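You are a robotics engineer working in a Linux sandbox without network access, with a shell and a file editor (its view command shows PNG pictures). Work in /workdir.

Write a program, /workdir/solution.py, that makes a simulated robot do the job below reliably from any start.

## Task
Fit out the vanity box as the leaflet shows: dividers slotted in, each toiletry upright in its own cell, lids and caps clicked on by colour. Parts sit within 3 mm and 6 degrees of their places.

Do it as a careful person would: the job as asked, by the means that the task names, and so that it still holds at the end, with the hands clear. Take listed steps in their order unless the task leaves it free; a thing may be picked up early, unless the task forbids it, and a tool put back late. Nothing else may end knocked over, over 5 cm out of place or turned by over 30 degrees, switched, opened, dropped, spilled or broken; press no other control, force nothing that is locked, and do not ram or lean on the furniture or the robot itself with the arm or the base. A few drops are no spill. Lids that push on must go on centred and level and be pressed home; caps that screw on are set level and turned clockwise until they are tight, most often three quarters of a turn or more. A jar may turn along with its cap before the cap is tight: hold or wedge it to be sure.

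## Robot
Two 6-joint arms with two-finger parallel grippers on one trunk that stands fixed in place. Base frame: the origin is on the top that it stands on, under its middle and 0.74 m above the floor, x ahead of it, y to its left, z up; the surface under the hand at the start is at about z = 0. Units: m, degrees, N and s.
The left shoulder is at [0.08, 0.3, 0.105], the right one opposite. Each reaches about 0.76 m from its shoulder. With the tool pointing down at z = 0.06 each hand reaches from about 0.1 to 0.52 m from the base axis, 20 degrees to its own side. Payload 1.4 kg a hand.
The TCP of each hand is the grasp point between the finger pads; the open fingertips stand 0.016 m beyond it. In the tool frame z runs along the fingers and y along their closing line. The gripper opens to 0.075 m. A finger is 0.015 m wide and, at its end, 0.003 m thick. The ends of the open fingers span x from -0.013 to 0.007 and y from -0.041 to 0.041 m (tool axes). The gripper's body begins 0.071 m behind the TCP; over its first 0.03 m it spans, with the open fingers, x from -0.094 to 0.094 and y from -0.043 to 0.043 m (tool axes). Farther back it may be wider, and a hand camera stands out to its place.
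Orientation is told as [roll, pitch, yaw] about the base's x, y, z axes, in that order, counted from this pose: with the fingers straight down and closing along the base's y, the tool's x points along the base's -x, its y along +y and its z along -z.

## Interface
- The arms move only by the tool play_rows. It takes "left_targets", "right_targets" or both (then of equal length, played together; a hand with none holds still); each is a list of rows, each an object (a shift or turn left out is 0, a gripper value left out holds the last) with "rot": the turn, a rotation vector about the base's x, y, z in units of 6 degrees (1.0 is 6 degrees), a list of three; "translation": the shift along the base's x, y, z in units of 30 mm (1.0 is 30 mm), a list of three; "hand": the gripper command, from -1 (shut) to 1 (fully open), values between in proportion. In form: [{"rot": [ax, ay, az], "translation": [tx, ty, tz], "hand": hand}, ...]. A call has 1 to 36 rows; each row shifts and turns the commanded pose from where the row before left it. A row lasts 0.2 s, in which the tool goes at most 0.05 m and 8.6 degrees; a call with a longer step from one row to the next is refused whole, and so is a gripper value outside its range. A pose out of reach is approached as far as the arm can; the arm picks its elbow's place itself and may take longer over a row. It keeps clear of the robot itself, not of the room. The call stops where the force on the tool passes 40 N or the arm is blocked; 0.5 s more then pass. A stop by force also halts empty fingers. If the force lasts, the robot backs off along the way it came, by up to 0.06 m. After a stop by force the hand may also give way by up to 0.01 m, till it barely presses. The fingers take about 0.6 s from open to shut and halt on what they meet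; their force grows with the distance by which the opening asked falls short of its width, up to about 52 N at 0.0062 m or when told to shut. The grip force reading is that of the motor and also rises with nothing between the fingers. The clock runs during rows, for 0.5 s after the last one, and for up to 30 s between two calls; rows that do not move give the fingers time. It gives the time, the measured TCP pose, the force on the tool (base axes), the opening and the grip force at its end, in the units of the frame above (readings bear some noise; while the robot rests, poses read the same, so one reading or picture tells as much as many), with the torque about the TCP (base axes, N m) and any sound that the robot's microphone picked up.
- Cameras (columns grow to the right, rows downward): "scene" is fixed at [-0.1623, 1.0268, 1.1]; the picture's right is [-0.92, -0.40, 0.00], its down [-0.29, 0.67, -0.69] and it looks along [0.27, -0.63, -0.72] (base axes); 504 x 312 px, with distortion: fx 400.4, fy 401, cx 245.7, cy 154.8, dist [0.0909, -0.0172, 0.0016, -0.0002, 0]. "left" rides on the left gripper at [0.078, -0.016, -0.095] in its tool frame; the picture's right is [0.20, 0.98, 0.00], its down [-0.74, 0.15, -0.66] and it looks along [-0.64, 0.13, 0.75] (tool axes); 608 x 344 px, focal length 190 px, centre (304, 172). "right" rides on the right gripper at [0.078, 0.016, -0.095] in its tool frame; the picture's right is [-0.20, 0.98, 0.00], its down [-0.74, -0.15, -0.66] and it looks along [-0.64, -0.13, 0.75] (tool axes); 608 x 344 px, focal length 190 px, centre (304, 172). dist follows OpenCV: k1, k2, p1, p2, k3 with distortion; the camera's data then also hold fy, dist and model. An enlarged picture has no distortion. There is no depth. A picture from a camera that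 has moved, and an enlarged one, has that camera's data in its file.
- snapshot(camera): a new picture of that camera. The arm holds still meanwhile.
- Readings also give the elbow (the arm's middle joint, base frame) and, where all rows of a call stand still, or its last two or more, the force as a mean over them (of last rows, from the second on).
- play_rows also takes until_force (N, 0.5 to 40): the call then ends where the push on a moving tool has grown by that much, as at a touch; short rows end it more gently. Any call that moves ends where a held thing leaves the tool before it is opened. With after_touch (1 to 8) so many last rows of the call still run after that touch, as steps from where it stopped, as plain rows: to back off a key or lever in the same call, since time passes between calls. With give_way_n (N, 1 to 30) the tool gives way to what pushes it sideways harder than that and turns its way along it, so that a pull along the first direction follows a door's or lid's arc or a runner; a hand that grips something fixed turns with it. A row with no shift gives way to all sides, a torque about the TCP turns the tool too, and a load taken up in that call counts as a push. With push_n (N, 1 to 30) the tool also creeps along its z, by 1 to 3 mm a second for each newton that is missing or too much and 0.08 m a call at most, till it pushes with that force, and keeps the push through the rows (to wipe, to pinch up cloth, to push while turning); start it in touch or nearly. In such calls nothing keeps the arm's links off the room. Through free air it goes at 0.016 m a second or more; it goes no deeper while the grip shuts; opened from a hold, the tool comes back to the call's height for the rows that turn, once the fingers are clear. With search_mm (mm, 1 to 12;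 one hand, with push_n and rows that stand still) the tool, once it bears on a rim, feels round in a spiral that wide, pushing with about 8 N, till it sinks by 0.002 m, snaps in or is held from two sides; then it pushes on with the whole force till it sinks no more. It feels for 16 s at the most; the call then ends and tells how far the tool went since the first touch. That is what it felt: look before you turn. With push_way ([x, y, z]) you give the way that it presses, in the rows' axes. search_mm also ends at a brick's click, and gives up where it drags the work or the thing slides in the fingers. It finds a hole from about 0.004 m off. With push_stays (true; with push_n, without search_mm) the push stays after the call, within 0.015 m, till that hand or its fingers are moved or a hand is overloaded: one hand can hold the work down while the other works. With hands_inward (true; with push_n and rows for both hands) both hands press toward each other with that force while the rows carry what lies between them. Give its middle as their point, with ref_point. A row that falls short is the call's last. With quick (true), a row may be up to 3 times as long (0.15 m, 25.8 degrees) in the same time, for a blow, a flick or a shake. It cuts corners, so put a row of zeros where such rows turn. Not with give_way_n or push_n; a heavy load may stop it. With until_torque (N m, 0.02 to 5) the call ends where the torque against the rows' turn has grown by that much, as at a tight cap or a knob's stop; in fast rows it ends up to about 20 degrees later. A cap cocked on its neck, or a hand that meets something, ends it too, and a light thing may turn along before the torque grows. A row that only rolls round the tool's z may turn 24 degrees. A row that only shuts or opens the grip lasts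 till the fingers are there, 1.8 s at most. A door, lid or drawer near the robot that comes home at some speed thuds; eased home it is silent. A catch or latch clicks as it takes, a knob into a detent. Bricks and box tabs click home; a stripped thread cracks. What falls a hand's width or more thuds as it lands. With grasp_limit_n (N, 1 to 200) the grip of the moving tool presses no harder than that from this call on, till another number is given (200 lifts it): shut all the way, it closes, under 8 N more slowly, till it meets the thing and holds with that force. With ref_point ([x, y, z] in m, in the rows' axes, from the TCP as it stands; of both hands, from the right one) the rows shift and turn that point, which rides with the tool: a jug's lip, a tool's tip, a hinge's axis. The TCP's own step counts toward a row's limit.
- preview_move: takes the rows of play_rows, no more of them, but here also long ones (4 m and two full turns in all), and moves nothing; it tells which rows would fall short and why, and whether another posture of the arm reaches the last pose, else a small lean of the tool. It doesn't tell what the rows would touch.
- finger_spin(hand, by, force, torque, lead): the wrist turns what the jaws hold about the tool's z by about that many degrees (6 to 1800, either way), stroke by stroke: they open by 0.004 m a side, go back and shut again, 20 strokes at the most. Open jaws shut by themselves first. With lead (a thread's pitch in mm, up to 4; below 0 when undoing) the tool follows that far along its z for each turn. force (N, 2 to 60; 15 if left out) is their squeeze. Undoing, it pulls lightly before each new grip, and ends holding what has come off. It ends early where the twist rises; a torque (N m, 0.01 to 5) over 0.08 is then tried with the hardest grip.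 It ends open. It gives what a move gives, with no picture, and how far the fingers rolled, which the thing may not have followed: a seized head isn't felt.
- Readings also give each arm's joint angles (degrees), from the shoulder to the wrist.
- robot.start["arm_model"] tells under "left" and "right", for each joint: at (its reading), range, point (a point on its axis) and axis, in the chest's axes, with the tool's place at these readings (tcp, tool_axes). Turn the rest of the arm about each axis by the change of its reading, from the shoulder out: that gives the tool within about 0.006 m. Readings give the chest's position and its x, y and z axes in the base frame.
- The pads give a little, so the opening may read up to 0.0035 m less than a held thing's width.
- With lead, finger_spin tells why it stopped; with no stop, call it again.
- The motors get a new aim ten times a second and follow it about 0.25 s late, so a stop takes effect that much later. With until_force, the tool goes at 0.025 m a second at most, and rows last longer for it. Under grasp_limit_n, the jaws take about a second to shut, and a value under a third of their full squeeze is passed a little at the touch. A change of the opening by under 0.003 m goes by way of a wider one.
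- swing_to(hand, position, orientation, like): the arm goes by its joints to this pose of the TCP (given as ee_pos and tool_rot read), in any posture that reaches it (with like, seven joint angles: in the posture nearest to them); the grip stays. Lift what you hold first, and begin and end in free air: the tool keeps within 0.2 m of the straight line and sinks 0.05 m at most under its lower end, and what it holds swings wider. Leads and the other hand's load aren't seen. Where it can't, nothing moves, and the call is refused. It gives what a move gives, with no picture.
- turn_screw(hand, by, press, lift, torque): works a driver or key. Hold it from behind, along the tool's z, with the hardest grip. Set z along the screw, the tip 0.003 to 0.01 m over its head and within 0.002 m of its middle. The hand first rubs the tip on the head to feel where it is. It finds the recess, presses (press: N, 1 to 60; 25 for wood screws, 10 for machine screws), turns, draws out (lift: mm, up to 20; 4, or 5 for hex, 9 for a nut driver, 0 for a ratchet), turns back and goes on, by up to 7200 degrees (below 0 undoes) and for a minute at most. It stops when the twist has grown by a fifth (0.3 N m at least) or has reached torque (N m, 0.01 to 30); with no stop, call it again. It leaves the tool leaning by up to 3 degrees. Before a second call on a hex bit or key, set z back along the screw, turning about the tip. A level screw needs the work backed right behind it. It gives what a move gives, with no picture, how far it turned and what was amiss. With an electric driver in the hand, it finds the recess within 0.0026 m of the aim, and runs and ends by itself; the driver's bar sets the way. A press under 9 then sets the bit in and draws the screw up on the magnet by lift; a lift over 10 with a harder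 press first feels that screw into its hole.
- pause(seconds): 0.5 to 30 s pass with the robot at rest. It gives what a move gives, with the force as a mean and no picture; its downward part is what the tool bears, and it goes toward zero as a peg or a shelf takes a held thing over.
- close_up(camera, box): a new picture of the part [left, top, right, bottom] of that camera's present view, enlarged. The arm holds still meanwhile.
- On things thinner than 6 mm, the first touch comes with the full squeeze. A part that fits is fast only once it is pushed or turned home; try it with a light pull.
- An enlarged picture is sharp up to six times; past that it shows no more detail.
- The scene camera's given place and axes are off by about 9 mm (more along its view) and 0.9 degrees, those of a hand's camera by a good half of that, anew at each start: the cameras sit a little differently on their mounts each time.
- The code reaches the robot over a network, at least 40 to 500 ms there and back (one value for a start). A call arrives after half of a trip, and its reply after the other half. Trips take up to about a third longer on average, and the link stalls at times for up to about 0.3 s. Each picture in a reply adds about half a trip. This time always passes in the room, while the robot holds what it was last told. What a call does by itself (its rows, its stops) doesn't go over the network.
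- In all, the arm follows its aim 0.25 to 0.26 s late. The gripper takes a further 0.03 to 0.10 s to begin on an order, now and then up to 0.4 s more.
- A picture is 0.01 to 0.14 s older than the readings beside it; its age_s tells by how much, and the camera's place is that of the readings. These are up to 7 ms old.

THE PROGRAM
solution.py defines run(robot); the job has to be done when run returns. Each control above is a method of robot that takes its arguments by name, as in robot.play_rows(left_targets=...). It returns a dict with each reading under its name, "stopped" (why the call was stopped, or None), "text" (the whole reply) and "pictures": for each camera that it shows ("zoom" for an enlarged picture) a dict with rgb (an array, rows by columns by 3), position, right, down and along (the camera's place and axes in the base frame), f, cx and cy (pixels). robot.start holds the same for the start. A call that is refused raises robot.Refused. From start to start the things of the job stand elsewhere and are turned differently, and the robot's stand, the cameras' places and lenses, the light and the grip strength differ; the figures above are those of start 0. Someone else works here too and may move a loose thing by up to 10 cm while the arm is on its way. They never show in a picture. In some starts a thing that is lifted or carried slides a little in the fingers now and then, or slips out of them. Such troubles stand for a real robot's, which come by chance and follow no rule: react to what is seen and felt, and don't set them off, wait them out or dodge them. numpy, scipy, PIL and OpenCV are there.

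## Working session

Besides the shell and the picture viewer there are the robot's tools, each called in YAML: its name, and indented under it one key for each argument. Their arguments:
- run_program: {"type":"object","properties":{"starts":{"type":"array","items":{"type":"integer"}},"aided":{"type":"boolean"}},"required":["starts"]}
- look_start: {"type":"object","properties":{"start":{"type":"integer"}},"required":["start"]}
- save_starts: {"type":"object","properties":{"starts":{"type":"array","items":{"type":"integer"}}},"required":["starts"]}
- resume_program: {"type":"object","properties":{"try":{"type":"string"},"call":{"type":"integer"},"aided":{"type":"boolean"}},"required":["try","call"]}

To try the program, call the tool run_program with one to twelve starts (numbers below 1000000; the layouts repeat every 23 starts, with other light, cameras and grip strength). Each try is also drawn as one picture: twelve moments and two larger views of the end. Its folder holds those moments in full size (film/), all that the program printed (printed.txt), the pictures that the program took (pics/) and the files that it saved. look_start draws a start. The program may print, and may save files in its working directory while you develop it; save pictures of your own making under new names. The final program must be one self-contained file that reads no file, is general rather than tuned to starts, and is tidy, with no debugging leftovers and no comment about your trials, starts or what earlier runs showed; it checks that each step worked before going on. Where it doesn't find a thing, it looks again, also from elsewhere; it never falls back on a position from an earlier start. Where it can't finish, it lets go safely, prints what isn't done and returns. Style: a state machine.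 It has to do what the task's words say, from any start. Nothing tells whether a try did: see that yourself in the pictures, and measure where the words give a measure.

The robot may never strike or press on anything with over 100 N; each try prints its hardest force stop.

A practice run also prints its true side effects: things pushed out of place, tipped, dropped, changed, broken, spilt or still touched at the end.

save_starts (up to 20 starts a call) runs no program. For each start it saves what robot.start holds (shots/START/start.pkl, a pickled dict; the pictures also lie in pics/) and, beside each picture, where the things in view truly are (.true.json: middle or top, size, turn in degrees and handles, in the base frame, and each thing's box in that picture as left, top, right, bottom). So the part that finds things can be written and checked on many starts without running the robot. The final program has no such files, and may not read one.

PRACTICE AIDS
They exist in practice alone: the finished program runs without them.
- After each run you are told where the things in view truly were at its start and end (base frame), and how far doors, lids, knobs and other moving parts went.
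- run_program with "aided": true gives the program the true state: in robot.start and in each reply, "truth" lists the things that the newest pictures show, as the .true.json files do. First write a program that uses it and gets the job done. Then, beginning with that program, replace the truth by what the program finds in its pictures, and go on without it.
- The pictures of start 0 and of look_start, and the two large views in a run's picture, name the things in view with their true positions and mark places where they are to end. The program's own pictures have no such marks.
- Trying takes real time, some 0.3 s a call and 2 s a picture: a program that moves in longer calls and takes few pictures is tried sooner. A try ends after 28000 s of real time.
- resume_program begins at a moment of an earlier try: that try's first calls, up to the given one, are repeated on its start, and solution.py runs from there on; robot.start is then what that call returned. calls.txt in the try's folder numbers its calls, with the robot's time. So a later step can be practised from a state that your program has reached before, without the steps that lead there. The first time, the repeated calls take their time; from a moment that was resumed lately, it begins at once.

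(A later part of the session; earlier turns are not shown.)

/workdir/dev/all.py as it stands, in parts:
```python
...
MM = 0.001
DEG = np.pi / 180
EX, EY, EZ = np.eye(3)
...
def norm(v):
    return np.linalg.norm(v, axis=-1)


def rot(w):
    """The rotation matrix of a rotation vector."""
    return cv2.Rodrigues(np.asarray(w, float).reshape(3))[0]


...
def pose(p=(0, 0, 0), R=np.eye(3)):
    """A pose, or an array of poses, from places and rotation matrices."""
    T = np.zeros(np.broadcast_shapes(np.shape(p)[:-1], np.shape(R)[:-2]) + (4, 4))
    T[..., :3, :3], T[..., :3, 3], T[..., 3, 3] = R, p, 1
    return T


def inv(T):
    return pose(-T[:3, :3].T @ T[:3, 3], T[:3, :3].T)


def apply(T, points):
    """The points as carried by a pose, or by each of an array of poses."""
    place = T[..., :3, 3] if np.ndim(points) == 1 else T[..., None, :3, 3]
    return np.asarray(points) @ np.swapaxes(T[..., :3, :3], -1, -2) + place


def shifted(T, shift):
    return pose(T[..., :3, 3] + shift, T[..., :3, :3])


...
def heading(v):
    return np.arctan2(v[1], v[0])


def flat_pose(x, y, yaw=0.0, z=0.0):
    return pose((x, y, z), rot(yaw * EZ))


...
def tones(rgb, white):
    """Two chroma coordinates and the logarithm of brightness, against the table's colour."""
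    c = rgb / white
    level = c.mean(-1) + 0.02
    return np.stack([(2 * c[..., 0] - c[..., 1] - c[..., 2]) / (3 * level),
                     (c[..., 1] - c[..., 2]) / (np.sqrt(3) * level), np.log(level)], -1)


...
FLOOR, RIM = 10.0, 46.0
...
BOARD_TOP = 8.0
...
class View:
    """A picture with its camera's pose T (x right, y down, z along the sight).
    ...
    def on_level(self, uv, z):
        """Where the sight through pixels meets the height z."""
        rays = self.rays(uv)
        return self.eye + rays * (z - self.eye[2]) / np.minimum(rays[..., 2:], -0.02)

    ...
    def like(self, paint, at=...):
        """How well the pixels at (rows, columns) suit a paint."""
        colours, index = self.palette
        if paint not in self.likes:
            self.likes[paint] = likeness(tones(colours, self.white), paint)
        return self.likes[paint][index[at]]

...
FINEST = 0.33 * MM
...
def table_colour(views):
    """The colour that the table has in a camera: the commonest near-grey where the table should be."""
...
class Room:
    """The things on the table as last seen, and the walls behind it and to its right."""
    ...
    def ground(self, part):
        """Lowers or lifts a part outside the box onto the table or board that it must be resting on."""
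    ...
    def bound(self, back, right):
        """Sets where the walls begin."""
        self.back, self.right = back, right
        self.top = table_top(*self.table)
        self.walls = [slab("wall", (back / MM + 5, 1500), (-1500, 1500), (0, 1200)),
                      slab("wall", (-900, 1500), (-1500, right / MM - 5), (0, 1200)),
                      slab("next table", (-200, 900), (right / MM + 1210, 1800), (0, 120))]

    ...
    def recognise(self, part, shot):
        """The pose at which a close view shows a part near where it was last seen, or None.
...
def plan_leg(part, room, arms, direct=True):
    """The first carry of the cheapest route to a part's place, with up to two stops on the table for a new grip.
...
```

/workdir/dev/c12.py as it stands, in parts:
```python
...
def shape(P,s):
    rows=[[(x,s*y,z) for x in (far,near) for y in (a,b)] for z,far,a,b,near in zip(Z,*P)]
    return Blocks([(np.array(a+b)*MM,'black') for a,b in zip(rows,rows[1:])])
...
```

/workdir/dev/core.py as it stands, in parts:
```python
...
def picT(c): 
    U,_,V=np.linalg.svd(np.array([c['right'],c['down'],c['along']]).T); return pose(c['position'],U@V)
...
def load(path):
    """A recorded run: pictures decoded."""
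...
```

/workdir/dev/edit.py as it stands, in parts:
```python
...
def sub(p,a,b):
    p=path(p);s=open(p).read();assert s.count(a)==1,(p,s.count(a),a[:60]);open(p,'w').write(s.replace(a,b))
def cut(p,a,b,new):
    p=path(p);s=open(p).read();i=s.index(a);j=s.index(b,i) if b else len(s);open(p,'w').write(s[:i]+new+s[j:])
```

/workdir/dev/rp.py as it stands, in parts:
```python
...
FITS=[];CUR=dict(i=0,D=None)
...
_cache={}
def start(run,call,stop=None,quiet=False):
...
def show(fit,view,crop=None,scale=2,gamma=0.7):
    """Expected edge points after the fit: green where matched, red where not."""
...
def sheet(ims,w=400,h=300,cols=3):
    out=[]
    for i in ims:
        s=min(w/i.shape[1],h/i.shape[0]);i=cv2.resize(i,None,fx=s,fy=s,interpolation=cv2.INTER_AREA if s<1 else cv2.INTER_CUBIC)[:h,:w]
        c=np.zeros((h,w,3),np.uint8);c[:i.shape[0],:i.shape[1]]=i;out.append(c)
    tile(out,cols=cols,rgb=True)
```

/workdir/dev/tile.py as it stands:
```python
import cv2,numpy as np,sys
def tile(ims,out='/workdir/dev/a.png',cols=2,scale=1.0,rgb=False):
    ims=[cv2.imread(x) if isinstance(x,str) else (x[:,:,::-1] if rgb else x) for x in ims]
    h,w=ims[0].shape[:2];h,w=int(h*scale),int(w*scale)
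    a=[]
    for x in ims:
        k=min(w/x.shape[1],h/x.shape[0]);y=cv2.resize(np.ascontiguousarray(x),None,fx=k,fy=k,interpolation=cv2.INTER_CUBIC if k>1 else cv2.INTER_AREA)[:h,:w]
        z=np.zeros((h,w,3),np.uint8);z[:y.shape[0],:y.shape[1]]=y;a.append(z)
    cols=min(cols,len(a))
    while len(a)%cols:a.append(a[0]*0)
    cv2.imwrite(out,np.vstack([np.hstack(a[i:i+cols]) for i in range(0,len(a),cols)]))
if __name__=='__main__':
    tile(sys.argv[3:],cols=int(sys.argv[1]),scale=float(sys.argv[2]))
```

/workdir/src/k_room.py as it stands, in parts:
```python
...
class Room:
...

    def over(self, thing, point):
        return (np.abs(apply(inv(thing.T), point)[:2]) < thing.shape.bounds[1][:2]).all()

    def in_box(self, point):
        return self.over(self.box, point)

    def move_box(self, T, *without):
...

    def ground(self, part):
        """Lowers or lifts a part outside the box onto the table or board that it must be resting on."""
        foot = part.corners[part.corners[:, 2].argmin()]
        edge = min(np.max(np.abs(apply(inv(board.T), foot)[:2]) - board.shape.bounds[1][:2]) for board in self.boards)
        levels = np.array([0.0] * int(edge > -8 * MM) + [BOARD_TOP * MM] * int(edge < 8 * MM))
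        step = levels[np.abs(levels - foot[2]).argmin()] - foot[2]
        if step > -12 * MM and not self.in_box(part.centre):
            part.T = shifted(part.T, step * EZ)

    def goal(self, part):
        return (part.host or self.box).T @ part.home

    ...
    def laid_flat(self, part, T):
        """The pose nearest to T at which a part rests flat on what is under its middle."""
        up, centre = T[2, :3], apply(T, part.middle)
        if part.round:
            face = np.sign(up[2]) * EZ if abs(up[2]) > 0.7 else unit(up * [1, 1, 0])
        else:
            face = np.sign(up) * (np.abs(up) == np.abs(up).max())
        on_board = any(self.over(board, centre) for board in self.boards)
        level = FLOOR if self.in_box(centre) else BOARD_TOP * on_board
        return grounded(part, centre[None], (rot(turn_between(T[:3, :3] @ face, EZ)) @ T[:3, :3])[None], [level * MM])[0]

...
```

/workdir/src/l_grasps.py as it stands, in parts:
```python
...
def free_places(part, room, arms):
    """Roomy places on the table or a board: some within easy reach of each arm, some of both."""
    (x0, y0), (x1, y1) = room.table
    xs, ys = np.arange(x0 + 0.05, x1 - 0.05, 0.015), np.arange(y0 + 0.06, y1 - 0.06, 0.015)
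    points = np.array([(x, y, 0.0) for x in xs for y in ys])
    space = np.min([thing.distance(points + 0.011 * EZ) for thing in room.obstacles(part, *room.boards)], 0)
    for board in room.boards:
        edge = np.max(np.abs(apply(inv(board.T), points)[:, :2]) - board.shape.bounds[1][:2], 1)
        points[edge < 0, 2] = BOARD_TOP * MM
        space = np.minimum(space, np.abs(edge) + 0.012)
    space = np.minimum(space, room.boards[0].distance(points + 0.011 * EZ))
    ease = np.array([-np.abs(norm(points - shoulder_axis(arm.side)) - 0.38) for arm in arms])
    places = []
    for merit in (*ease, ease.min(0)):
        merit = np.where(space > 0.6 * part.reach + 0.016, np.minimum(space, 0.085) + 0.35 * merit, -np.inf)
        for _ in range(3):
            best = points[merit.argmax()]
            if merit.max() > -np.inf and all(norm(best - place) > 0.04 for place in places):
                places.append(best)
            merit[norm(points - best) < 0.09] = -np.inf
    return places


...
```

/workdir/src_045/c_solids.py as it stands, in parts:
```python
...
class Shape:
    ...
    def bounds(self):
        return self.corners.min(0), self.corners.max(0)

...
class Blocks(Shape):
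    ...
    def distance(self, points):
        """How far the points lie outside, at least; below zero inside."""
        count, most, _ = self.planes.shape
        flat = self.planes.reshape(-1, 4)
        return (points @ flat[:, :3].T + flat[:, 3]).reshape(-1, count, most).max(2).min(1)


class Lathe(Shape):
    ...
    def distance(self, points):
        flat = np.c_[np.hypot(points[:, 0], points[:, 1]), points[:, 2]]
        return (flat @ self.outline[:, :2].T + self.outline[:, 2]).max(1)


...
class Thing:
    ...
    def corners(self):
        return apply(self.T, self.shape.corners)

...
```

```bash
cd /workdir/dev; cat core.py | head -40; grep -n "class Shot" -A42 ../src/g_arm.py; grep -n "def table_colour" -A14 ../src/*.py; cat ../runs/046_start123/pics/942_zoom.json
```

```text
import glob,os,sys,pickle
sys.path.insert(0,'/workdir/dev')
from tile import tile
exec(compile(''.join(open(f).read() for f in sorted(glob.glob('/workdir/src/*.py'))+['/workdir/dev/hooks.py']),'/workdir/dev/all.py','exec'))
open('/workdir/dev/all.py','w').write(''.join(open(f).read() for f in sorted(glob.glob('/workdir/src/*.py'))+['/workdir/dev/hooks.py']))
np.set_printoptions(suppress=True,linewidth=170,precision=3)
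def picT(c): 
    U,_,V=np.linalg.svd(np.array([c['right'],c['down'],c['along']]).T); return pose(c['position'],U@V)
def readT(r,side): return pose(r[side+'_ee_pos'],Rotation.from_euler('xyz',r[side+'_tool_rot'],degrees=True).as_matrix()@np.diag([-1.,1,-1]))
def draw(view,things,world,scale=2,gamma=0.8):
    im=cv2.resize(np.uint8(255*(view.rgb/255)**gamma),None,fx=scale,fy=scale,interpolation=cv2.INTER_CUBIC)
    for t in things:
        P,uv,ac,pa,_=expected_edges(view,t,world,500)
        for u in uv: cv2.circle(im,tuple(np.int32(np.round(((u+0.5)*scale-0.5)*16))),12,(255,0,255),-1,cv2.LINE_AA,4)
    return im
class Lazy(dict):
    def __init__(s,p,path): super().__init__(p);s.path=path
    def __getitem__(s,k):
        v=super().__getitem__(k)
        if k!='rgb': return v
        f=open(s.path+'/pics.bin','rb');f.seek(v[0]);return cv2.imdecode(np.frombuffer(f.read(v[1]),np.uint8),1)
def load(path):
    """A recorded run: pictures decoded."""
    if not os.path.exists(path): path=sorted(glob.glob(f'/workdir/runs/{path}*'))[0]
    D=pickle.load(open(path+'/log.pkl','rb'))
    for r in [D['start']]+[e[2] for e in D['log']]:
        if not isinstance(r,str):
            for k,p in r['pictures'].items():
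                if isinstance(p['rgb'],tuple): r['pictures'][k]=Lazy(p,path)
                else: p['rgb']=cv2.imdecode(p['rgb'],1)
    return D
class Replay:
    """Answers the program's calls from a recorded run."""
    class Refused(Exception): pass
    class End(BaseException): pass
    def __init__(s,D,upto=None): s.start,s.log,s.i,s.upto=D['start'],D['log'],0,upto or len(D['log'])
    def __getattr__(s,name):
        def call(**k):
            if s.i>=s.upto or s.log[s.i][0]!=name: raise s.End(f'{s.i} {name}')
            r=s.log[s.i][2];s.i+=1
341:class Shot(View):
342-    """A view from a hand, with the readings at which it was taken; at the given distance it is no finer than is of use."""
343-
344-    def __init__(self, picture, arm, distance=None):
345-        scale = np.clip(np.round(8 * distance / FINEST / picture["f"]) / 8, 0.25, 1) if distance else 1
346-        rgb = cv2.resize(picture["rgb"], None, fx=scale, fy=scale, interpolation=cv2.INTER_AREA)
347-        super().__init__(rgb, scale * picture["f"], scale * np.array([picture["cx"], picture["cy"]]) - 0.5, None, arm.white)
348-        self.arm, self.stance = arm, {each: (each.motors, each.width) for each in arm.link.arms}
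349-        self.place()
350-
351-    def place(self):
352-        """Works out where the camera and the robot were, by the present calibration."""
353-        self.robot = []
354-        for arm, (motors, width) in self.stance.items():
355-            q = arm.posture_at(motors)
356-            if arm is self.arm:
357-                self.T, self.riders = arm.hand_at(q) @ arm.mount, hand_things(arm.side, inv(arm.mount), width)
358-            self.robot += [arm.limbs(q)] if arm is self.arm else arm.body(q, width)
../src/j_calibration.py:5:def table_colour(views):
../src/j_calibration.py-6-    """The colour that the table has in a camera: the commonest near-grey where the table should be."""
../src/j_calibration.py-7-    pixels = []
../src/j_calibration.py-8-    for view in views:
../src/j_calibration.py-9-        grid = np.stack(np.meshgrid(*(np.arange(2, n, 4) for n in view.size)), -1).reshape(-1, 2)
../src/j_calibration.py-10-        x, y, _ = view.on_level(grid, 0).T
../src/j_calibration.py-11-        pixels.append(view.rgb[grid[:, 1], grid[:, 0]][(x > -0.05) & (x < 0.5) & (np.abs(y) < 0.4)])
../src/j_calibration.py-12-    pixels = np.float32(np.vstack(pixels))
../src/j_calibration.py-13-    pixels = pixels[pixels.mean(1) > 0.6 * np.percentile(pixels.mean(1), 85)]
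../src/j_calibration.py-14-    chroma, grey = pixels / pixels.mean(1, keepdims=True), np.array([1.0, 1.06, 0.92])
../src/j_calibration.py-15-    for within in (0.15, 0.08, 0.05, 0.03, 0.03):
../src/j_calibration.py-16-        near = norm(chroma - grey) <= max(within, np.percentile(norm(chroma - grey), 3))
../src/j_calibration.py-17-        grey = np.median(chroma[near], 0)
../src/j_calibration.py-18-    return np.median(pixels[near], 0)
../src/j_calibration.py-19-
{"position": [0.1267, -0.2006, 0.1756], "right": [0.6372, 0.7705, 0.0195], "down": [0.583, -0.4983, 0.6418], "along": [0.5042, -0.3975, -0.7666], "f": 640.4, "cx": 314.1, "cy": 354.1, "age_s": 0.018}
```

```bash
cd /workdir/dev; cat > m2.py <<'E'
from rp import *
import core, json
run='046_start123'
def view(k, white=(1,1,1), dist=None):
    f=glob.glob(f'/workdir/runs/{run}/pics/{k:03d}_*.png')[0]; c=json.load(open(f[:-3]+'json'))
    rgb=cv2.imread(f)[...,::-1].copy()
    s=np.clip(np.round(8*dist/FINEST/c['f'])/8,.25,1) if dist else 1
    rgb=cv2.resize(rgb,None,fx=s,fy=s,interpolation=cv2.INTER_AREA)
    return View(rgb,s*c['f'],s*np.array([c['cx'],c['cy']])-.5,picT(c),white)
white=table_colour([view(k) for k in (38,42,46,50,53,58)]);print('white',white)
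ims=[]
for k in (942,960,1023,1051):
    v=view(k,white,0.17)
    room=Room(np.random.default_rng(0));room.box.T=flat_pose(0.377,0.012,-87*DEG);room.bound(0.7,-0.55)
    part=next(p for p in room.parts if p.name=='balm lid')
    m=v.like('red')>0.5; yy,xx=np.nonzero(m); c=v.on_level([xx.mean(),yy.mean()],0.021)
    part.T=flat_pose(c[0],c[1],0,0.008)
    room.boards[1].T=flat_pose(c[0]-0.004+0.16,-0.29);room.boards[0].T=flat_pose(0.33,0.35)
    core.say=lambda *a:print(*a)
    FITS.clear();T=room.recognise(part,v);print(k,c,v.size,v.f,T is not None)
    ims.append(show(FITS[0],v,crop=25,scale=2))
    t=tones(v.soft[int(yy.mean()),int(xx.mean())],white);print('tone',np.hypot(*t[:2]),np.arctan2(t[1],t[0])/DEG,np.exp(t[2]))
sheet(ims,450,400,2)
E
python3 m2.py
```

```text
white [93. 94. 82.]
recognise ['0.91/830/1.09/t1', '0.91/828/1.10/t0', '0.50/820/1.13/t33', '0.62/932/1.07/t179', '0.61/942/1.06/t179', '0.97/828/1.09/t0', '0.95/822/1.12/t0', '0.96/830/1.09/t0', '0.67/925/1.07/t180', '0.67/928/1.08/t180']
942 [ 0.183 -0.246  0.021] [456 258] 480.29999999999995 True
tone 1.1204639226961888 2.6933160877225584 0.4792261280708475
recognise ['0.93/838/1.08/t1', '0.92/842/1.10/t1', '0.60/945/1.06/t180', '0.59/870/1.13/t8', '0.60/945/1.04/t179', '0.97/838/1.08/t0', '0.98/838/1.10/t0', '0.65/945/1.07/t180', '0.98/832/1.09/t0', '0.65/942/1.05/t180']
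960 [ 0.183 -0.246  0.021] [456 258] 480.29999999999995 True
tone 1.1556282198959942 2.9179857271149237 0.48945056299414896
recognise ['0.92/818/1.09/t1', '0.50/850/1.17/t36', '0.92/815/1.09/t1', '0.62/928/1.02/t179', '0.63/928/1.07/t179', '0.97/818/1.09/t0', '0.97/810/1.09/t0', '0.97/812/1.09/t0', '0.68/928/1.07/t180', '0.68/925/1.09/t180']
1023 [ 0.183 -0.245  0.021] [456 258] 483.67499999999995 True
tone 1.141719176772982 3.168783797457771 0.4720994350623345
recognise ['0.92/835/1.09/t1', '0.91/842/1.10/t1', '0.46/940/1.13/t33', '0.61/938/1.07/t179', '0.62/938/1.04/t179', '0.97/832/1.09/t0', '0.97/835/1.11/t0', '0.98/842/1.09/t0', '0.66/938/1.06/t180', '0.67/942/1.05/t180']
1051 [ 0.183 -0.245  0.021] [456 258] 489.15000000000003 True
tone 1.0906625935339627 3.1137208884926886 0.522522460305024
```

View /workdir/dev/a.png

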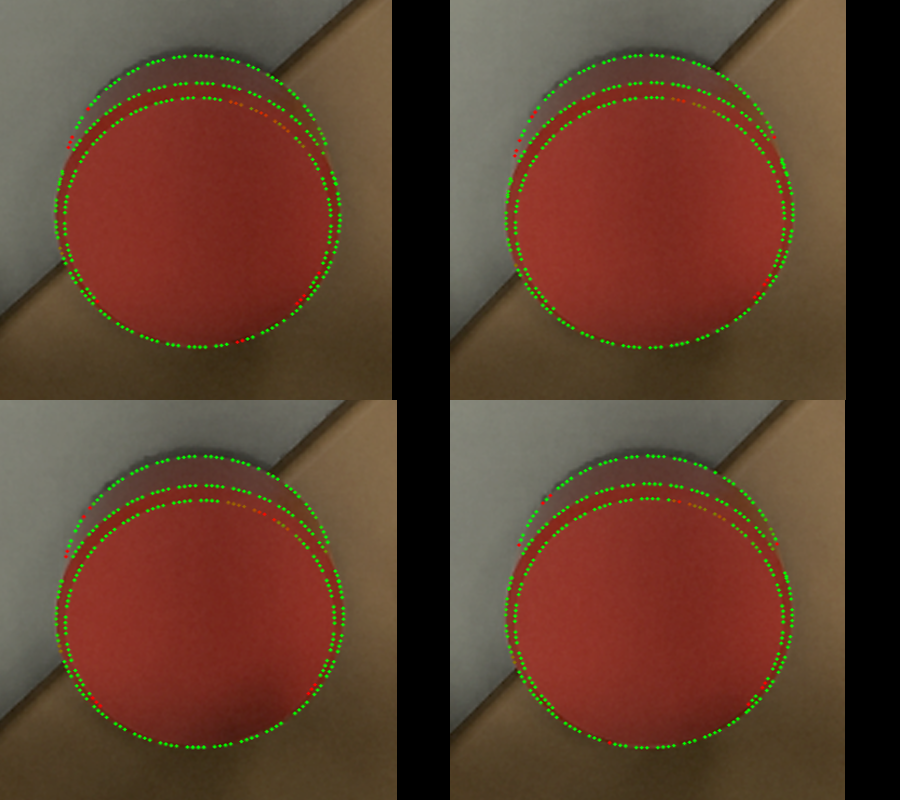

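```bash
cd /workdir/dev; ls -d ../runs/*start77 ../runs/*start54 ../runs/*start8 ../runs/*start31 2>/dev/null; cat > m3.py <<'E'
from rp import *
import rp,core
run=sys.argv[1]
D=load(run);rp._cache[run]=D
for c in sorted(D['states']):
    S=pickle.loads(D['states'][c])
    if S['state']=='approach' and S['part']==16: break
job,state=start(run,c,quiet=True);room=job.room;part=job.part
print(c,part.name,part.T[:3,3],'board',room.boards[1].T[:3,3],heading(room.boards[1].T[:,0])/DEG)
B=room.boards[1].T
rng=np.random.default_rng(1)
for inside in (-3,0,4,8,12):
    lv=[]
    for k in range(40):
        p=apply(B,np.array([-0.16+inside*MM,0.04,0.008])) if B[0,0]>0 else apply(B,np.array([0.16-inside*MM,-0.04,0.008]))
        part.T=pose(p,rot(rng.normal(0,0.3*DEG,3)));room.ground(part);lv.append(part.T[2,3])
    part.T=pose(p*[1,1,0]);a=plan_leg(part,room,job.arms);part.T=pose(p);b=plan_leg(part,room,job.arms)
    print(inside,'share put at table level',np.mean(np.array(lv)<0.004),'| route at table level:',a and np.round(a.note,1),'on board:',b and np.round(b.note,1))
E
python3 m3.py $(basename $(ls -d ../runs/*start77 | tail -1))
```

```text
../runs/014_start8
../runs/016_start8
../runs/026_start54
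../runs/027_start54
../runs/029_start54
../runs/030_start54
../runs/037_start77
886 balm lid [ 0.185 -0.245  0.01 ] board [ 0.344 -0.265  0.   ] 0.6985997359664738
-3 share put at table level 0.4 | route at table level: None on board: [6.4 2.1 2. ]
0 share put at table level 0.45 | route at table level: None on board: [6.4 2.1 2. ]
4 share put at table level 0.3 | route at table level: None on board: [6.4 2.1 2. ]
8 share put at table level 0.1 | route at table level: None on board: [6.4 2.1 2. ]
12 share put at table level 0.0 | route at table level: None on board: [6.4 2.1 2. ]
```

```bash
cd /workdir/dev; cat > e1.py <<'E'
from edit import *
cut('k_room.py','    def ground(self, part):','    def goal(self, part):','''    def off_boards(self, points):
        """How far points are outside the outline of the nearer board; negative for those within it."""
        return np.min([(np.abs(apply(inv(board.T), points)) - board.shape.bounds[1])[..., :2].max(-1) for board in self.boards], 0)

    def ground(self, part):
        """Lowers or lifts a part outside the box onto the table or board that it must be resting on."""
        edge, heights = self.off_boards(part.corners), part.corners[:, 2]
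        step = min((np.max(BOARD_TOP * MM * (edge < doubt) - heights) for doubt in (-8 * MM, 8 * MM)), key=abs)
        if step > -12 * MM and not self.in_box(part.centre):
            part.T = shifted(part.T, step * EZ)

''')
sub('k_room.py','''        on_board = any(self.over(board, centre) for board in self.boards)
        level = FLOOR if self.in_box(centre) else BOARD_TOP * on_board
''','''        level = FLOOR if self.in_box(centre) else BOARD_TOP * (self.off_boards(centre) < 6 * MM)
''')
sub('k_room.py','''    def over(self, thing, point):
        return (np.abs(apply(inv(thing.T), point)[:2]) < thing.shape.bounds[1][:2]).all()

    def in_box(self, point):
        return self.over(self.box, point)
''','''    def in_box(self, point):
        return (np.abs(apply(inv(self.box.T), point)[:2]) < self.box.shape.bounds[1][:2]).all()
''')
sub('l_grasps.py','''    for board in room.boards:
        edge = np.max(np.abs(apply(inv(board.T), points)[:, :2]) - board.shape.bounds[1][:2], 1)
        points[edge < 0, 2] = BOARD_TOP * MM
        space = np.minimum(space, np.abs(edge) + 0.012)
    space = np.minimum(space, room.boards[0].distance(points + 0.011 * EZ))
''','''    edge = room.off_boards(points)
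    points[edge < 0, 2] = BOARD_TOP * MM
    space = np.min([space, np.abs(edge) + 0.012, room.boards[0].distance(points + 0.011 * EZ)], 0)
''')
E
cat edit.py; python3 e1.py; grep -n "\.over(" ../src/*.py; grep -n "def off_boards" -B3 -A16 ../src/k_room.py; python3 m3.py 037_start77; grep -n "class Lathe" -A40 ../src/c_solids.py
```

```text
def path(p): return '/workdir/src/'+p+('' if p.endswith('.py') else '.py')
def sub(p,a,b):
    p=path(p);s=open(p).read();assert s.count(a)==1,(p,s.count(a),a[:60]);open(p,'w').write(s.replace(a,b))
def cut(p,a,b,new):
    p=path(p);s=open(p).read();i=s.index(a);j=s.index(b,i) if b else len(s);open(p,'w').write(s[:i]+new+s[j:])
62-                part.T = move @ part.T
63-        self.box.T = T
64-
65:    def off_boards(self, points):
66-        """How far points are outside the outline of the nearer board; negative for those within it."""
67-        return np.min([(np.abs(apply(inv(board.T), points)) - board.shape.bounds[1])[..., :2].max(-1) for board in self.boards], 0)
68-
69-    def ground(self, part):
70-        """Lowers or lifts a part outside the box onto the table or board that it must be resting on."""
71-        edge, heights = self.off_boards(part.corners), part.corners[:, 2]
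72-        step = min((np.max(BOARD_TOP * MM * (edge < doubt) - heights) for doubt in (-8 * MM, 8 * MM)), key=abs)
73-        if step > -12 * MM and not self.in_box(part.centre):
74-            part.T = shifted(part.T, step * EZ)
75-
76-    def goal(self, part):
77-        return (part.host or self.box).T @ part.home
78-
79-    def bound(self, back, right):
80-        """Sets where the walls begin."""
81-        self.back, self.right = back, right
886 balm lid [ 0.185 -0.245  0.01 ] board [ 0.344 -0.265  0.   ] 0.6985997359664738
-3 share put at table level 0.0 | route at table level: None on board: [6.4 2.1 2. ]
0 share put at table level 0.0 | route at table level: None on board: [6.4 2.1 2. ]
4 share put at table level 0.0 | route at table level: None on board: [6.4 2.1 2. ]
8 share put at table level 0.0 | route at table level: None on board: [6.4 2.1 2. ]
12 share put at table level 0.0 | route at table level: None on board: [6.4 2.1 2. ]
80:class Lathe(Shape):
81-    """A solid of revolution about z: a profile of (radius, height in mm, paint of the band from there on)."""
82-
83-    def __init__(self, profile):
84-        self.profile, self.nodes = profile, np.array([node[:2] for node in profile], float) * MM
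85-        self.paints = np.array([PAINT[node[2]] for node in profile[:-1]])
86-        (self.r0, self.z0), (self.dr, self.dz) = self.nodes[:-1].T, np.diff(self.nodes, axis=0).T
87-        a = np.linspace(0, 2 * np.pi, 49)
88-        rings = np.array([np.c_[r * np.cos(a), r * np.sin(a), z + 0 * a] for r, z in self.nodes if r > 0])
89-        self.rings = np.stack([rings[:, :-1], rings[:, 1:]], 2).reshape(-1, 2, 3)
90-        self.corners = rings[:, :-1:3].reshape(-1, 3)
91-        self.outline = np.unique(ConvexHull(np.vstack([self.nodes, self.nodes * [-1, 1]])).equations, axis=0)
92-
93-    def cast(self, eye, rays):
94-        flat = np.abs(self.dz) < 1e-9
95-        k = self.dr / np.where(flat, 1, self.dz)
96-        radius = self.r0 + k * (eye[2] - self.z0)
97-        dz = np.where(np.abs(rays[:, 2:]) < 1e-9, 1e-9, rays[:, 2:])
98-        a = (rays[:, :2] ** 2).sum(1, keepdims=True) - (k * dz) ** 2
99-        a = np.where(np.abs(a) < 1e-12, 1e-12, a)
100-        b = rays[:, :2] @ eye[:2, None] - radius * k * dz
101-        root = b * b - a * (eye[:2] @ eye[:2] - radius ** 2)
102-        wide = np.sqrt(np.maximum(root, 0))
103-        t = np.where(flat, (self.z0 - eye[2]) / dz, (-b - np.sign(self.dz) * wide) / a)
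104-        x, y = eye[0] + t * rays[:, :1], eye[1] + t * rays[:, 1:2]
105-        along = np.where(flat, (np.hypot(x, y) - self.r0) / np.where(flat, self.dr, 1),
106-                         (eye[2] + t * dz - self.z0) / np.where(flat, 1, self.dz))
107-        t = np.where((flat | (root > 0)) & (along >= 0) & (along <= 1) & (t > 0), t, np.inf)
108-        each, first = np.arange(len(rays)), t.argmin(1)
109-        out = unit(np.c_[x[each, first], y[each, first]])
110-        return t[each, first], unit(np.c_[out * self.dz[first, None], -self.dr[first]]), self.paints[first]
111-
112-    def lines(self, eye):
113-        """The rings, and the lines along which the sight from the eye grazes the bands."""
114-        band = self.dz > 0.4 * MM
115-        r0, z0, dr, dz = self.r0[band], self.z0[band], self.dr[band], self.dz[band]
116-        cos = (r0 + dr / dz * (eye[2] - z0)) / max(np.hypot(*eye[:2]), 1e-9)
117-        lines = [self.rings]
118-        for sign in (-1, 1):
119-            a = heading(eye) + sign * np.arccos(np.clip(cos, -1, 1))
120-            ends = [np.c_[r * np.cos(a), r * np.sin(a), z] for r, z in ((r0, z0), (r0 + dr, z0 + dz))]
```

```bash
cd /workdir/dev; python3 endviews.py '046_start*'; cat endviews.py
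```

```text
"""endviews.py RUNGLOB: one of the review's enlarged pictures for each run."""
import sys,glob,cv2,numpy as np,re
from tile import tile
ims=[]
for d in sorted(glob.glob('/workdir/runs/'+sys.argv[1])):
    fs=sorted(glob.glob(d+'/pics/*.png')+glob.glob(d+'/pics/*.jpg'),key=lambda f:int(re.match(r'\d+',f.split('/')[-1])[0]))
    i=cv2.imread(fs[-int(sys.argv[2]) if len(sys.argv)>2 else -1]);s=min(500/i.shape[1],284/i.shape[0]);i=cv2.resize(i,None,fx=s,fy=s,interpolation=cv2.INTER_AREA)
    c=np.zeros((284,500,3),np.uint8);c[:i.shape[0],:i.shape[1]]=np.uint8(255*(i[:284,:500]/255)**.7);cv2.putText(c,d.split('start')[-1],(5,20),0,.7,(255,255,0),2);ims.append(c[...,::-1])
tile(ims,cols=3,rgb=True)
```

View /workdir/dev/a.png

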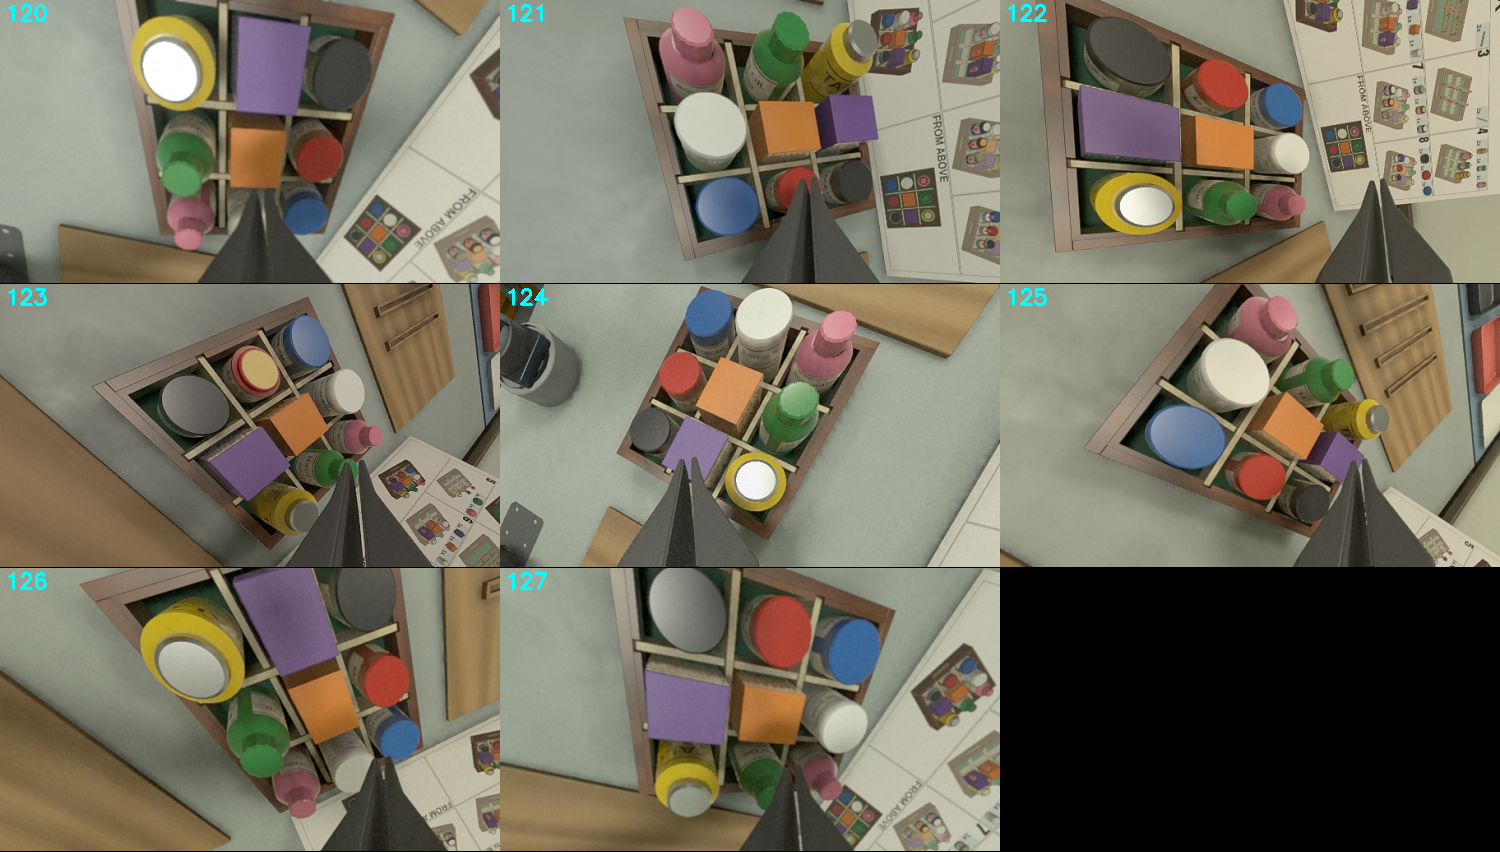

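```bash
cd /workdir/dev; cat > sc2.py <<'E'
"""Scores pasted end positions: start | box x y yaw | 4 dividers x y yaw | rose oil talc tub soap henna cream balm clay as x y (mm); '-' if not listed."""
import sys,numpy as np
cells=[(-1,1),(0,1),(1,1),(-1,0),(0,0),(1,0),(-1,-1),(0,-1),(1,-1)]
for line in sys.stdin:
    if not line.strip(): continue
    s,b,d,p=line.split('|');x,y,a=map(float,b.split());D=np.array(d.split(),float).reshape(4,3)
    P=np.array([np.nan if t=='-' else float(t) for t in p.split()]).reshape(9,2)
    t=np.radians(a);R=np.array([[np.cos(t),-np.sin(t)],[np.sin(t),np.cos(t)]])
    e=np.linalg.norm((P-[x,y])@R-np.array(cells)*[63,57],axis=1)
    L=np.abs((D[:,:2]-[x,y])@R);ed=np.linalg.norm(L-[(0,28.5),(31.5,0),(0,28.5),(31.5,0)],axis=1)
    print(s,'worst toiletry %.1f'%np.nanmax(e),'worst divider %.1f'%ed.max(),'divider turn',np.abs((D[:,2]-a+45)%90-45).max(),e.round(1))
E
python3 sc2.py <<'E'
120|302 -1 107|275 -9 -73 311 -31 -163 329 8 -73 292 29 -163|266 -79 248 -19 229 41 320 -61 301 -1 284 61 374 -44 355 16 337 77
121|384 -78 4|383 -49 4 353 -80 -87 386 -106 4 416 -76 -86|317 -25 381 -22 445 -16 321 -82 384 -78 446 -73 325 -139 388 -134 450 -132
122|364 69 161|355 42 161 395 59 71 374 96 161 335 79 71|404 -6 345 16 287 37 424 49 364 69 304 89 442 102 384 122 325 143
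123|377 12 -87|406 14 93 375 43 -177 349 11 93 379 -19 -177|430 78 434 15 438 -49 373 77 377 12 381 -51 317 71 320 9 325 -54
124|287 43 -92|315 42 88 288 74 178 258 44 88 285 11 178|345 103 342 40 341 -22 288 106 285 43 283 -20 231 108 230 45 227 -18
125|323 181 27|310 206 -153 295 167 117 335 156 -153 351 195 117|242 203 296 231 352 260 267 153 323 181 377 211 293 102 349 131 406 160
126|366 55 178|364 27 178 397 54 88 367 84 178 334 56 88|428 -5 363 -2 301 1 429 53 365 55 303 59 432 111 368 112 305 114
127|362 118 -162|370 90 -162 392 127 108 353 145 -162 332 108 108|440 83 380 64 318 45 422 137 362 118 302 99 404 190 345 172 - -
E
cat ../src/m_rig.py
```

```text
120 worst toiletry 1.8 worst divider 0.8 divider turn 0.0 [1.1 1.4 1.6 0.5 1.  1.8 1.1 1.5 1.5]
121 worst toiletry 2.3 worst divider 1.1 divider turn 1.0 [0.6 1.3 2.3 0.4 0.  1.  0.3 0.9 1.7]
122 worst toiletry 2.1 worst divider 1.2 divider turn 0.0 [1.2 1.  1.8 0.7 0.  0.7 0.4 1.7 2.1]
123 worst toiletry 2.2 worst divider 0.7 divider turn 0.0 [0.6 0.1 1.3 2.2 0.  0.7 1.  0.1 1.6]
124 worst toiletry 2.2 worst divider 1.0 divider turn 0.0 [1.5 2.2 0.8 1.2 2.  1.8 1.2 0.  0.8]
125 worst toiletry 2.6 worst divider 1.0 divider turn 0.0 [1.  1.4 1.3 0.6 0.  2.6 0.5 0.8 1.5]
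126 worst toiletry 1.8 worst divider 1.1 divider turn 0.0 [1.3 1.  0.8 0.2 1.  1.8 1.6 0.  0.2]
127 worst toiletry 1.8 worst divider 1.2 divider turn 0.0 [0.5 0.4 1.8 0.5 0.  0.5 1.7 0.6 nan]


# ---------------------------------------------------------------- the two arms in the room

TIPS = np.array([(0, -20, 12), (0, 20, 12), (0, 0, -15)]) * MM


def around(thing, margin):
    """Points that frame a thing with some room to spare."""
    return np.vstack([thing.corners + margin * way for way in np.r_[np.eye(3), -np.eye(3)]])


class Rig:
    """Moves the arms clear of each other and of the room, and takes the pictures.

    An arm's lane is the space in which it is about to go down and up; the other arm does not stop there.
    """

    def __init__(self, link, room, rng):
        self.link, self.arms, self.room, self.rng = link, link.arms, room, rng
        self.lanes = {arm: [] for arm in self.arms}

    def other(self, arm):
        return self.arms[1 - self.arms.index(arm)]

    def other_body(self, arm, margin=0.0):
        other = self.other(arm)
        return other.body(other.posture, other.width, margin)

    def obstacles(self, arm):
        return self.room.obstacles(arm.held) + self.other_body(arm, 15 * MM)

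    def go(self, arm, q, opening=None):
        """Goes to a posture, by another way if the robot will not take the first."""
        width = arm.width if opening is None else max(arm.width, opening)
        for detour in range(4):
            try:
                return arm.follow(*plan_path(arm, q, self.obstacles(arm), width, self.rng, detour), opening=opening)
            except OutOfBounds:
                if detour == 3:
                    raise

    def park(self, arm):
        self.lanes[arm] = []
        room = np.minimum(room_for(arm, RESTS, self.room.obstacles() + self.lanes[self.other(arm)], arm.width), WANTED_GAP)
        away = np.abs(RESTS - arm.posture).max(1)
        k = np.argmax(room + MM * (away < 6 * DEG))
        if away[k] > 6 * DEG:
            self.go(arm, RESTS[k])

    def go_somewhere(self, arm, choose):
        """Goes to a posture that choose gives, asking for another while there is no way to it."""
        for tries_left in range(3, -1, -1):
            choice = choose()
            if choice[0] is None:
                raise Trouble("no place to look from")
            try:
                self.go(arm, choice[0])
                return choice
            except Trouble:
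                if not tries_left:
                    raise

    def viewpoint(self, arm, points, **wishes):
        obstacles = self.obstacles(arm) + self.lanes[self.other(arm)]
        return viewpoint(arm, points, obstacles, self.room.things() + self.other_body(arm), self.rng, **wishes)

    def face(self, points, arm=None, **wishes):
        """Brings a camera to where it sees the points: that of the given arm, or else the one that can see them better."""
        if arm is None:
            arm = min(self.arms, key=lambda each: self.viewpoint(each, points, **wishes)[1])
            self.park(self.other(arm))
        self.go_somewhere(arm, lambda: self.viewpoint(arm, points, **wishes))
        return arm

    def scan(self, arm, cells, need, count):
        """Wide pictures of the cells that most need to be seen; need shrinks as they are."""
        self.shut(arm)
        for _ in range(count):
            hiders = self.room.things() + self.other_body(arm)
            _, shown = self.go_somewhere(arm, lambda: lookout(arm, cells, need, self.obstacles(arm), hiders, self.rng))
            need *= 1 - 0.7 * shown
            yield arm.look()

    def hover(self, arm, hand, height, width):
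        """Goes to the lowest place with room to spare, at least so high over a pose of the hand."""
        postures = rise(arm, arm.posture_for(hand), height + 0.06, arm.way_up(hand))
        self.lanes[arm] = [thing for q in postures[::4] for thing in arm.body(q, width, 15 * MM)]
        self.park(self.other(arm))
        postures = postures[min(int(np.ceil(height / 0.01)), len(postures) - 1):]
        room = np.minimum(room_for(arm, postures, self.obstacles(arm), width), 12 * MM)
        if room.max() < 0:
            raise Trouble("there is no room for the hand")
        self.go(arm, postures[room.argmax()], None if arm.held else width)

    def descend(self, arm, hand, down_to=0.0, insist=True):
        """Comes straight down toward a pose of the hand, aiming so far short of it; tells how far above that aim it ends.

        Friction may halt the arm early, so it insists once where that is near.
        """
        way = arm.way_up(hand)
        aim = shifted(hand, down_to * way)
        q = arm.posture_for(aim)
        if arm.room(q) < -1.5 * DEG:
            raise OutOfBounds("a pose is out of reach")
        arm.follow(rise(arm, q, (arm.hand - aim)[:3, 3] @ way - 2 * MM, way)[::-1], 0.3)
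        short = (arm.hand - aim)[:3, 3] @ way
        return self.descend(arm, hand, down_to, False) if insist and 3 * MM < short < 12 * MM else short

    def withdraw(self, arm, height):
        """Goes up, with a wider berth for the robot's body if the robot asks for that."""
        for berth in (BERTH, 3 * BERTH):
            with suppress(OutOfBounds):
                return arm.follow(rise(arm, arm.posture, max(height, 0.01) + 0.005, arm.way_up(arm.hand), berth), 0.35)
        raise OutOfBounds("the hand cannot go up")

    def back_off(self, arm, height):
        """Withdraws as far as the robot will, beginning by its joints if the arm's aim is in doubt."""
        if arm.astray:
            with suppress(self.link.robot.Refused):
                arm.swing_up()
        for share in (1, 0.5, 0.2) if height else ():
            with suppress(OutOfBounds):
                return self.withdraw(arm, share * height)

    def opening_for(self, arm, hand, width, *without):
        """How wide the fingers may open round a part at a pose of the hand."""
        others = self.room.obstacles(*without, *self.room.boards)
        openings = np.minimum(width + 2 * np.r_[PLAY, 4 * MM, 6 * MM, 9 * MM], WIDEST)
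        room = [min(hand_gap(arm, hand[None], each, others)[0], (each - width) / 2,
                    own_clearance(arm, arm.posture_for(hand[None]), each)[0]) for each in openings]
        return openings[np.argmax(room)]

    def shut(self, arm):
        """Brings empty fingers together, where they hide the least."""
        if arm.width > 8 * MM:
            arm.open_to(4 * MM)

    def spread(self, arm):
        """Opens the fingers out of their camera's way, as far as there is room."""
        for opening in np.arange(min(WIDEST, arm.width + 0.03), arm.width + 5 * MM, -5 * MM):
            if clearance(arm, arm.posture[None], self.obstacles(arm), opening)[0] > 7 * MM:
                return arm.open_to(opening)

    def watch_box(self, arm):
        """A picture of the box from where the hand is; the box and what is in it are put where they show from here."""
        shot = arm.look(self.room.box.corners)
        camera = shot.T
        if arm.held:
            shot.riders = shot.riders + [arm.held.at(inv(camera) @ arm.held.T)]
        if not self.room.register(shot, arm.held):
            raise BoxLost("the box is not where it was")
        self.room.move_box(camera @ inv(shot.T) @ self.room.box.T, arm.held)
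        shot.place()
        return shot

    def call_witness(self, arm, points, facing, elevation):
        """Brings the other hand's camera to where it sees some points from the side; None if it cannot get there."""
        witness = self.other(arm)
        self.shut(witness)
        try:
            return self.face(points, witness, distance=0.23, elevation=elevation, facing=facing)
        except Trouble:
            return None

    def testimony(self, witness, points=None):
        """A witness's picture, placed by how the box shows in it and enlarged round any points; none if the box does not."""
        shot = witness and witness.look(self.room.box.corners)
        if not shot or not self.room.register(shot):
            return []
        if points is not None:
            camera, shot = shot.T, witness.look(points)
            shot.T = camera
        return [shot]

    def views(self, points, distance, count):
        """Pictures of some points in the box, so many from each hand."""
        shots = []
        for arm in self.arms:
            self.park(arm)
        for arm in self.arms:
            self.shut(arm)
            been = []
            for _ in range(count):
                been.append(self.face(points, arm, distance=distance, elevation=65, unlike=been).posture)
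                shots += self.testimony(arm, points)
            self.park(arm)
        if not shots:
            raise BoxLost("the box is not where it was")
        return shots

    def watch_held(self, arm, shots, error, beside=None):
        """Finds how the held part sits in the fingers: at first up to so many mm off from where it was thought to, then farther.

        beside maps other things that are to be found along with it to the firmness of their poses.
        """
        part, others, tried = arm.held, {**(beside or {}), **dict.fromkeys(shots[1:], REGISTERED)}, []
        before = {mover: mover.T for mover in [part, *others]}
        pad = apply(arm.hand, PAD * EZ)
        for error, swing in ((error, 0), (8, 0), (16, 0), (10, -20), (10, 20)):
            for mover, T in before.items():
                mover.T = T
            part.T = turned(part.T, swing * DEG * arm.hand[:3, 1], pad)
            lever = np.eye(6)
            lever[:3, 3:] = np.cross(np.eye(3), pad - part.T[:3, 3]).T
            firm = lever.T @ firmness((error, 0.4, error), (0.7, 2 * error, 0.7), arm.hand) @ lever
            fit = Fit(shots, self.room.things(), {part: firm, **others}, (), stages_for(shots[0], part, error))
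            say("held", [f"{fit.share[p]:.2f}/{fit.length[p]:.0f}" for p in fit.share], (twist_to(arm.hold, inv(arm.hand) @ part.T) * U6).round(1))  # dev
            tried.append((min(fit.share.values()) - 0.04 * bool(tried), {mover: mover.T for mover in before}))
            if tried[-1][0] > 0.55:
                break
        poses = max([(0.3, before)] + tried, key=lambda each: each[0])[1]
        for mover, T in poses.items():
            mover.T = T
        if poses is before:
            raise Trouble("the part does not show in the fingers")
        arm.hold = inv(arm.hand) @ part.T
```

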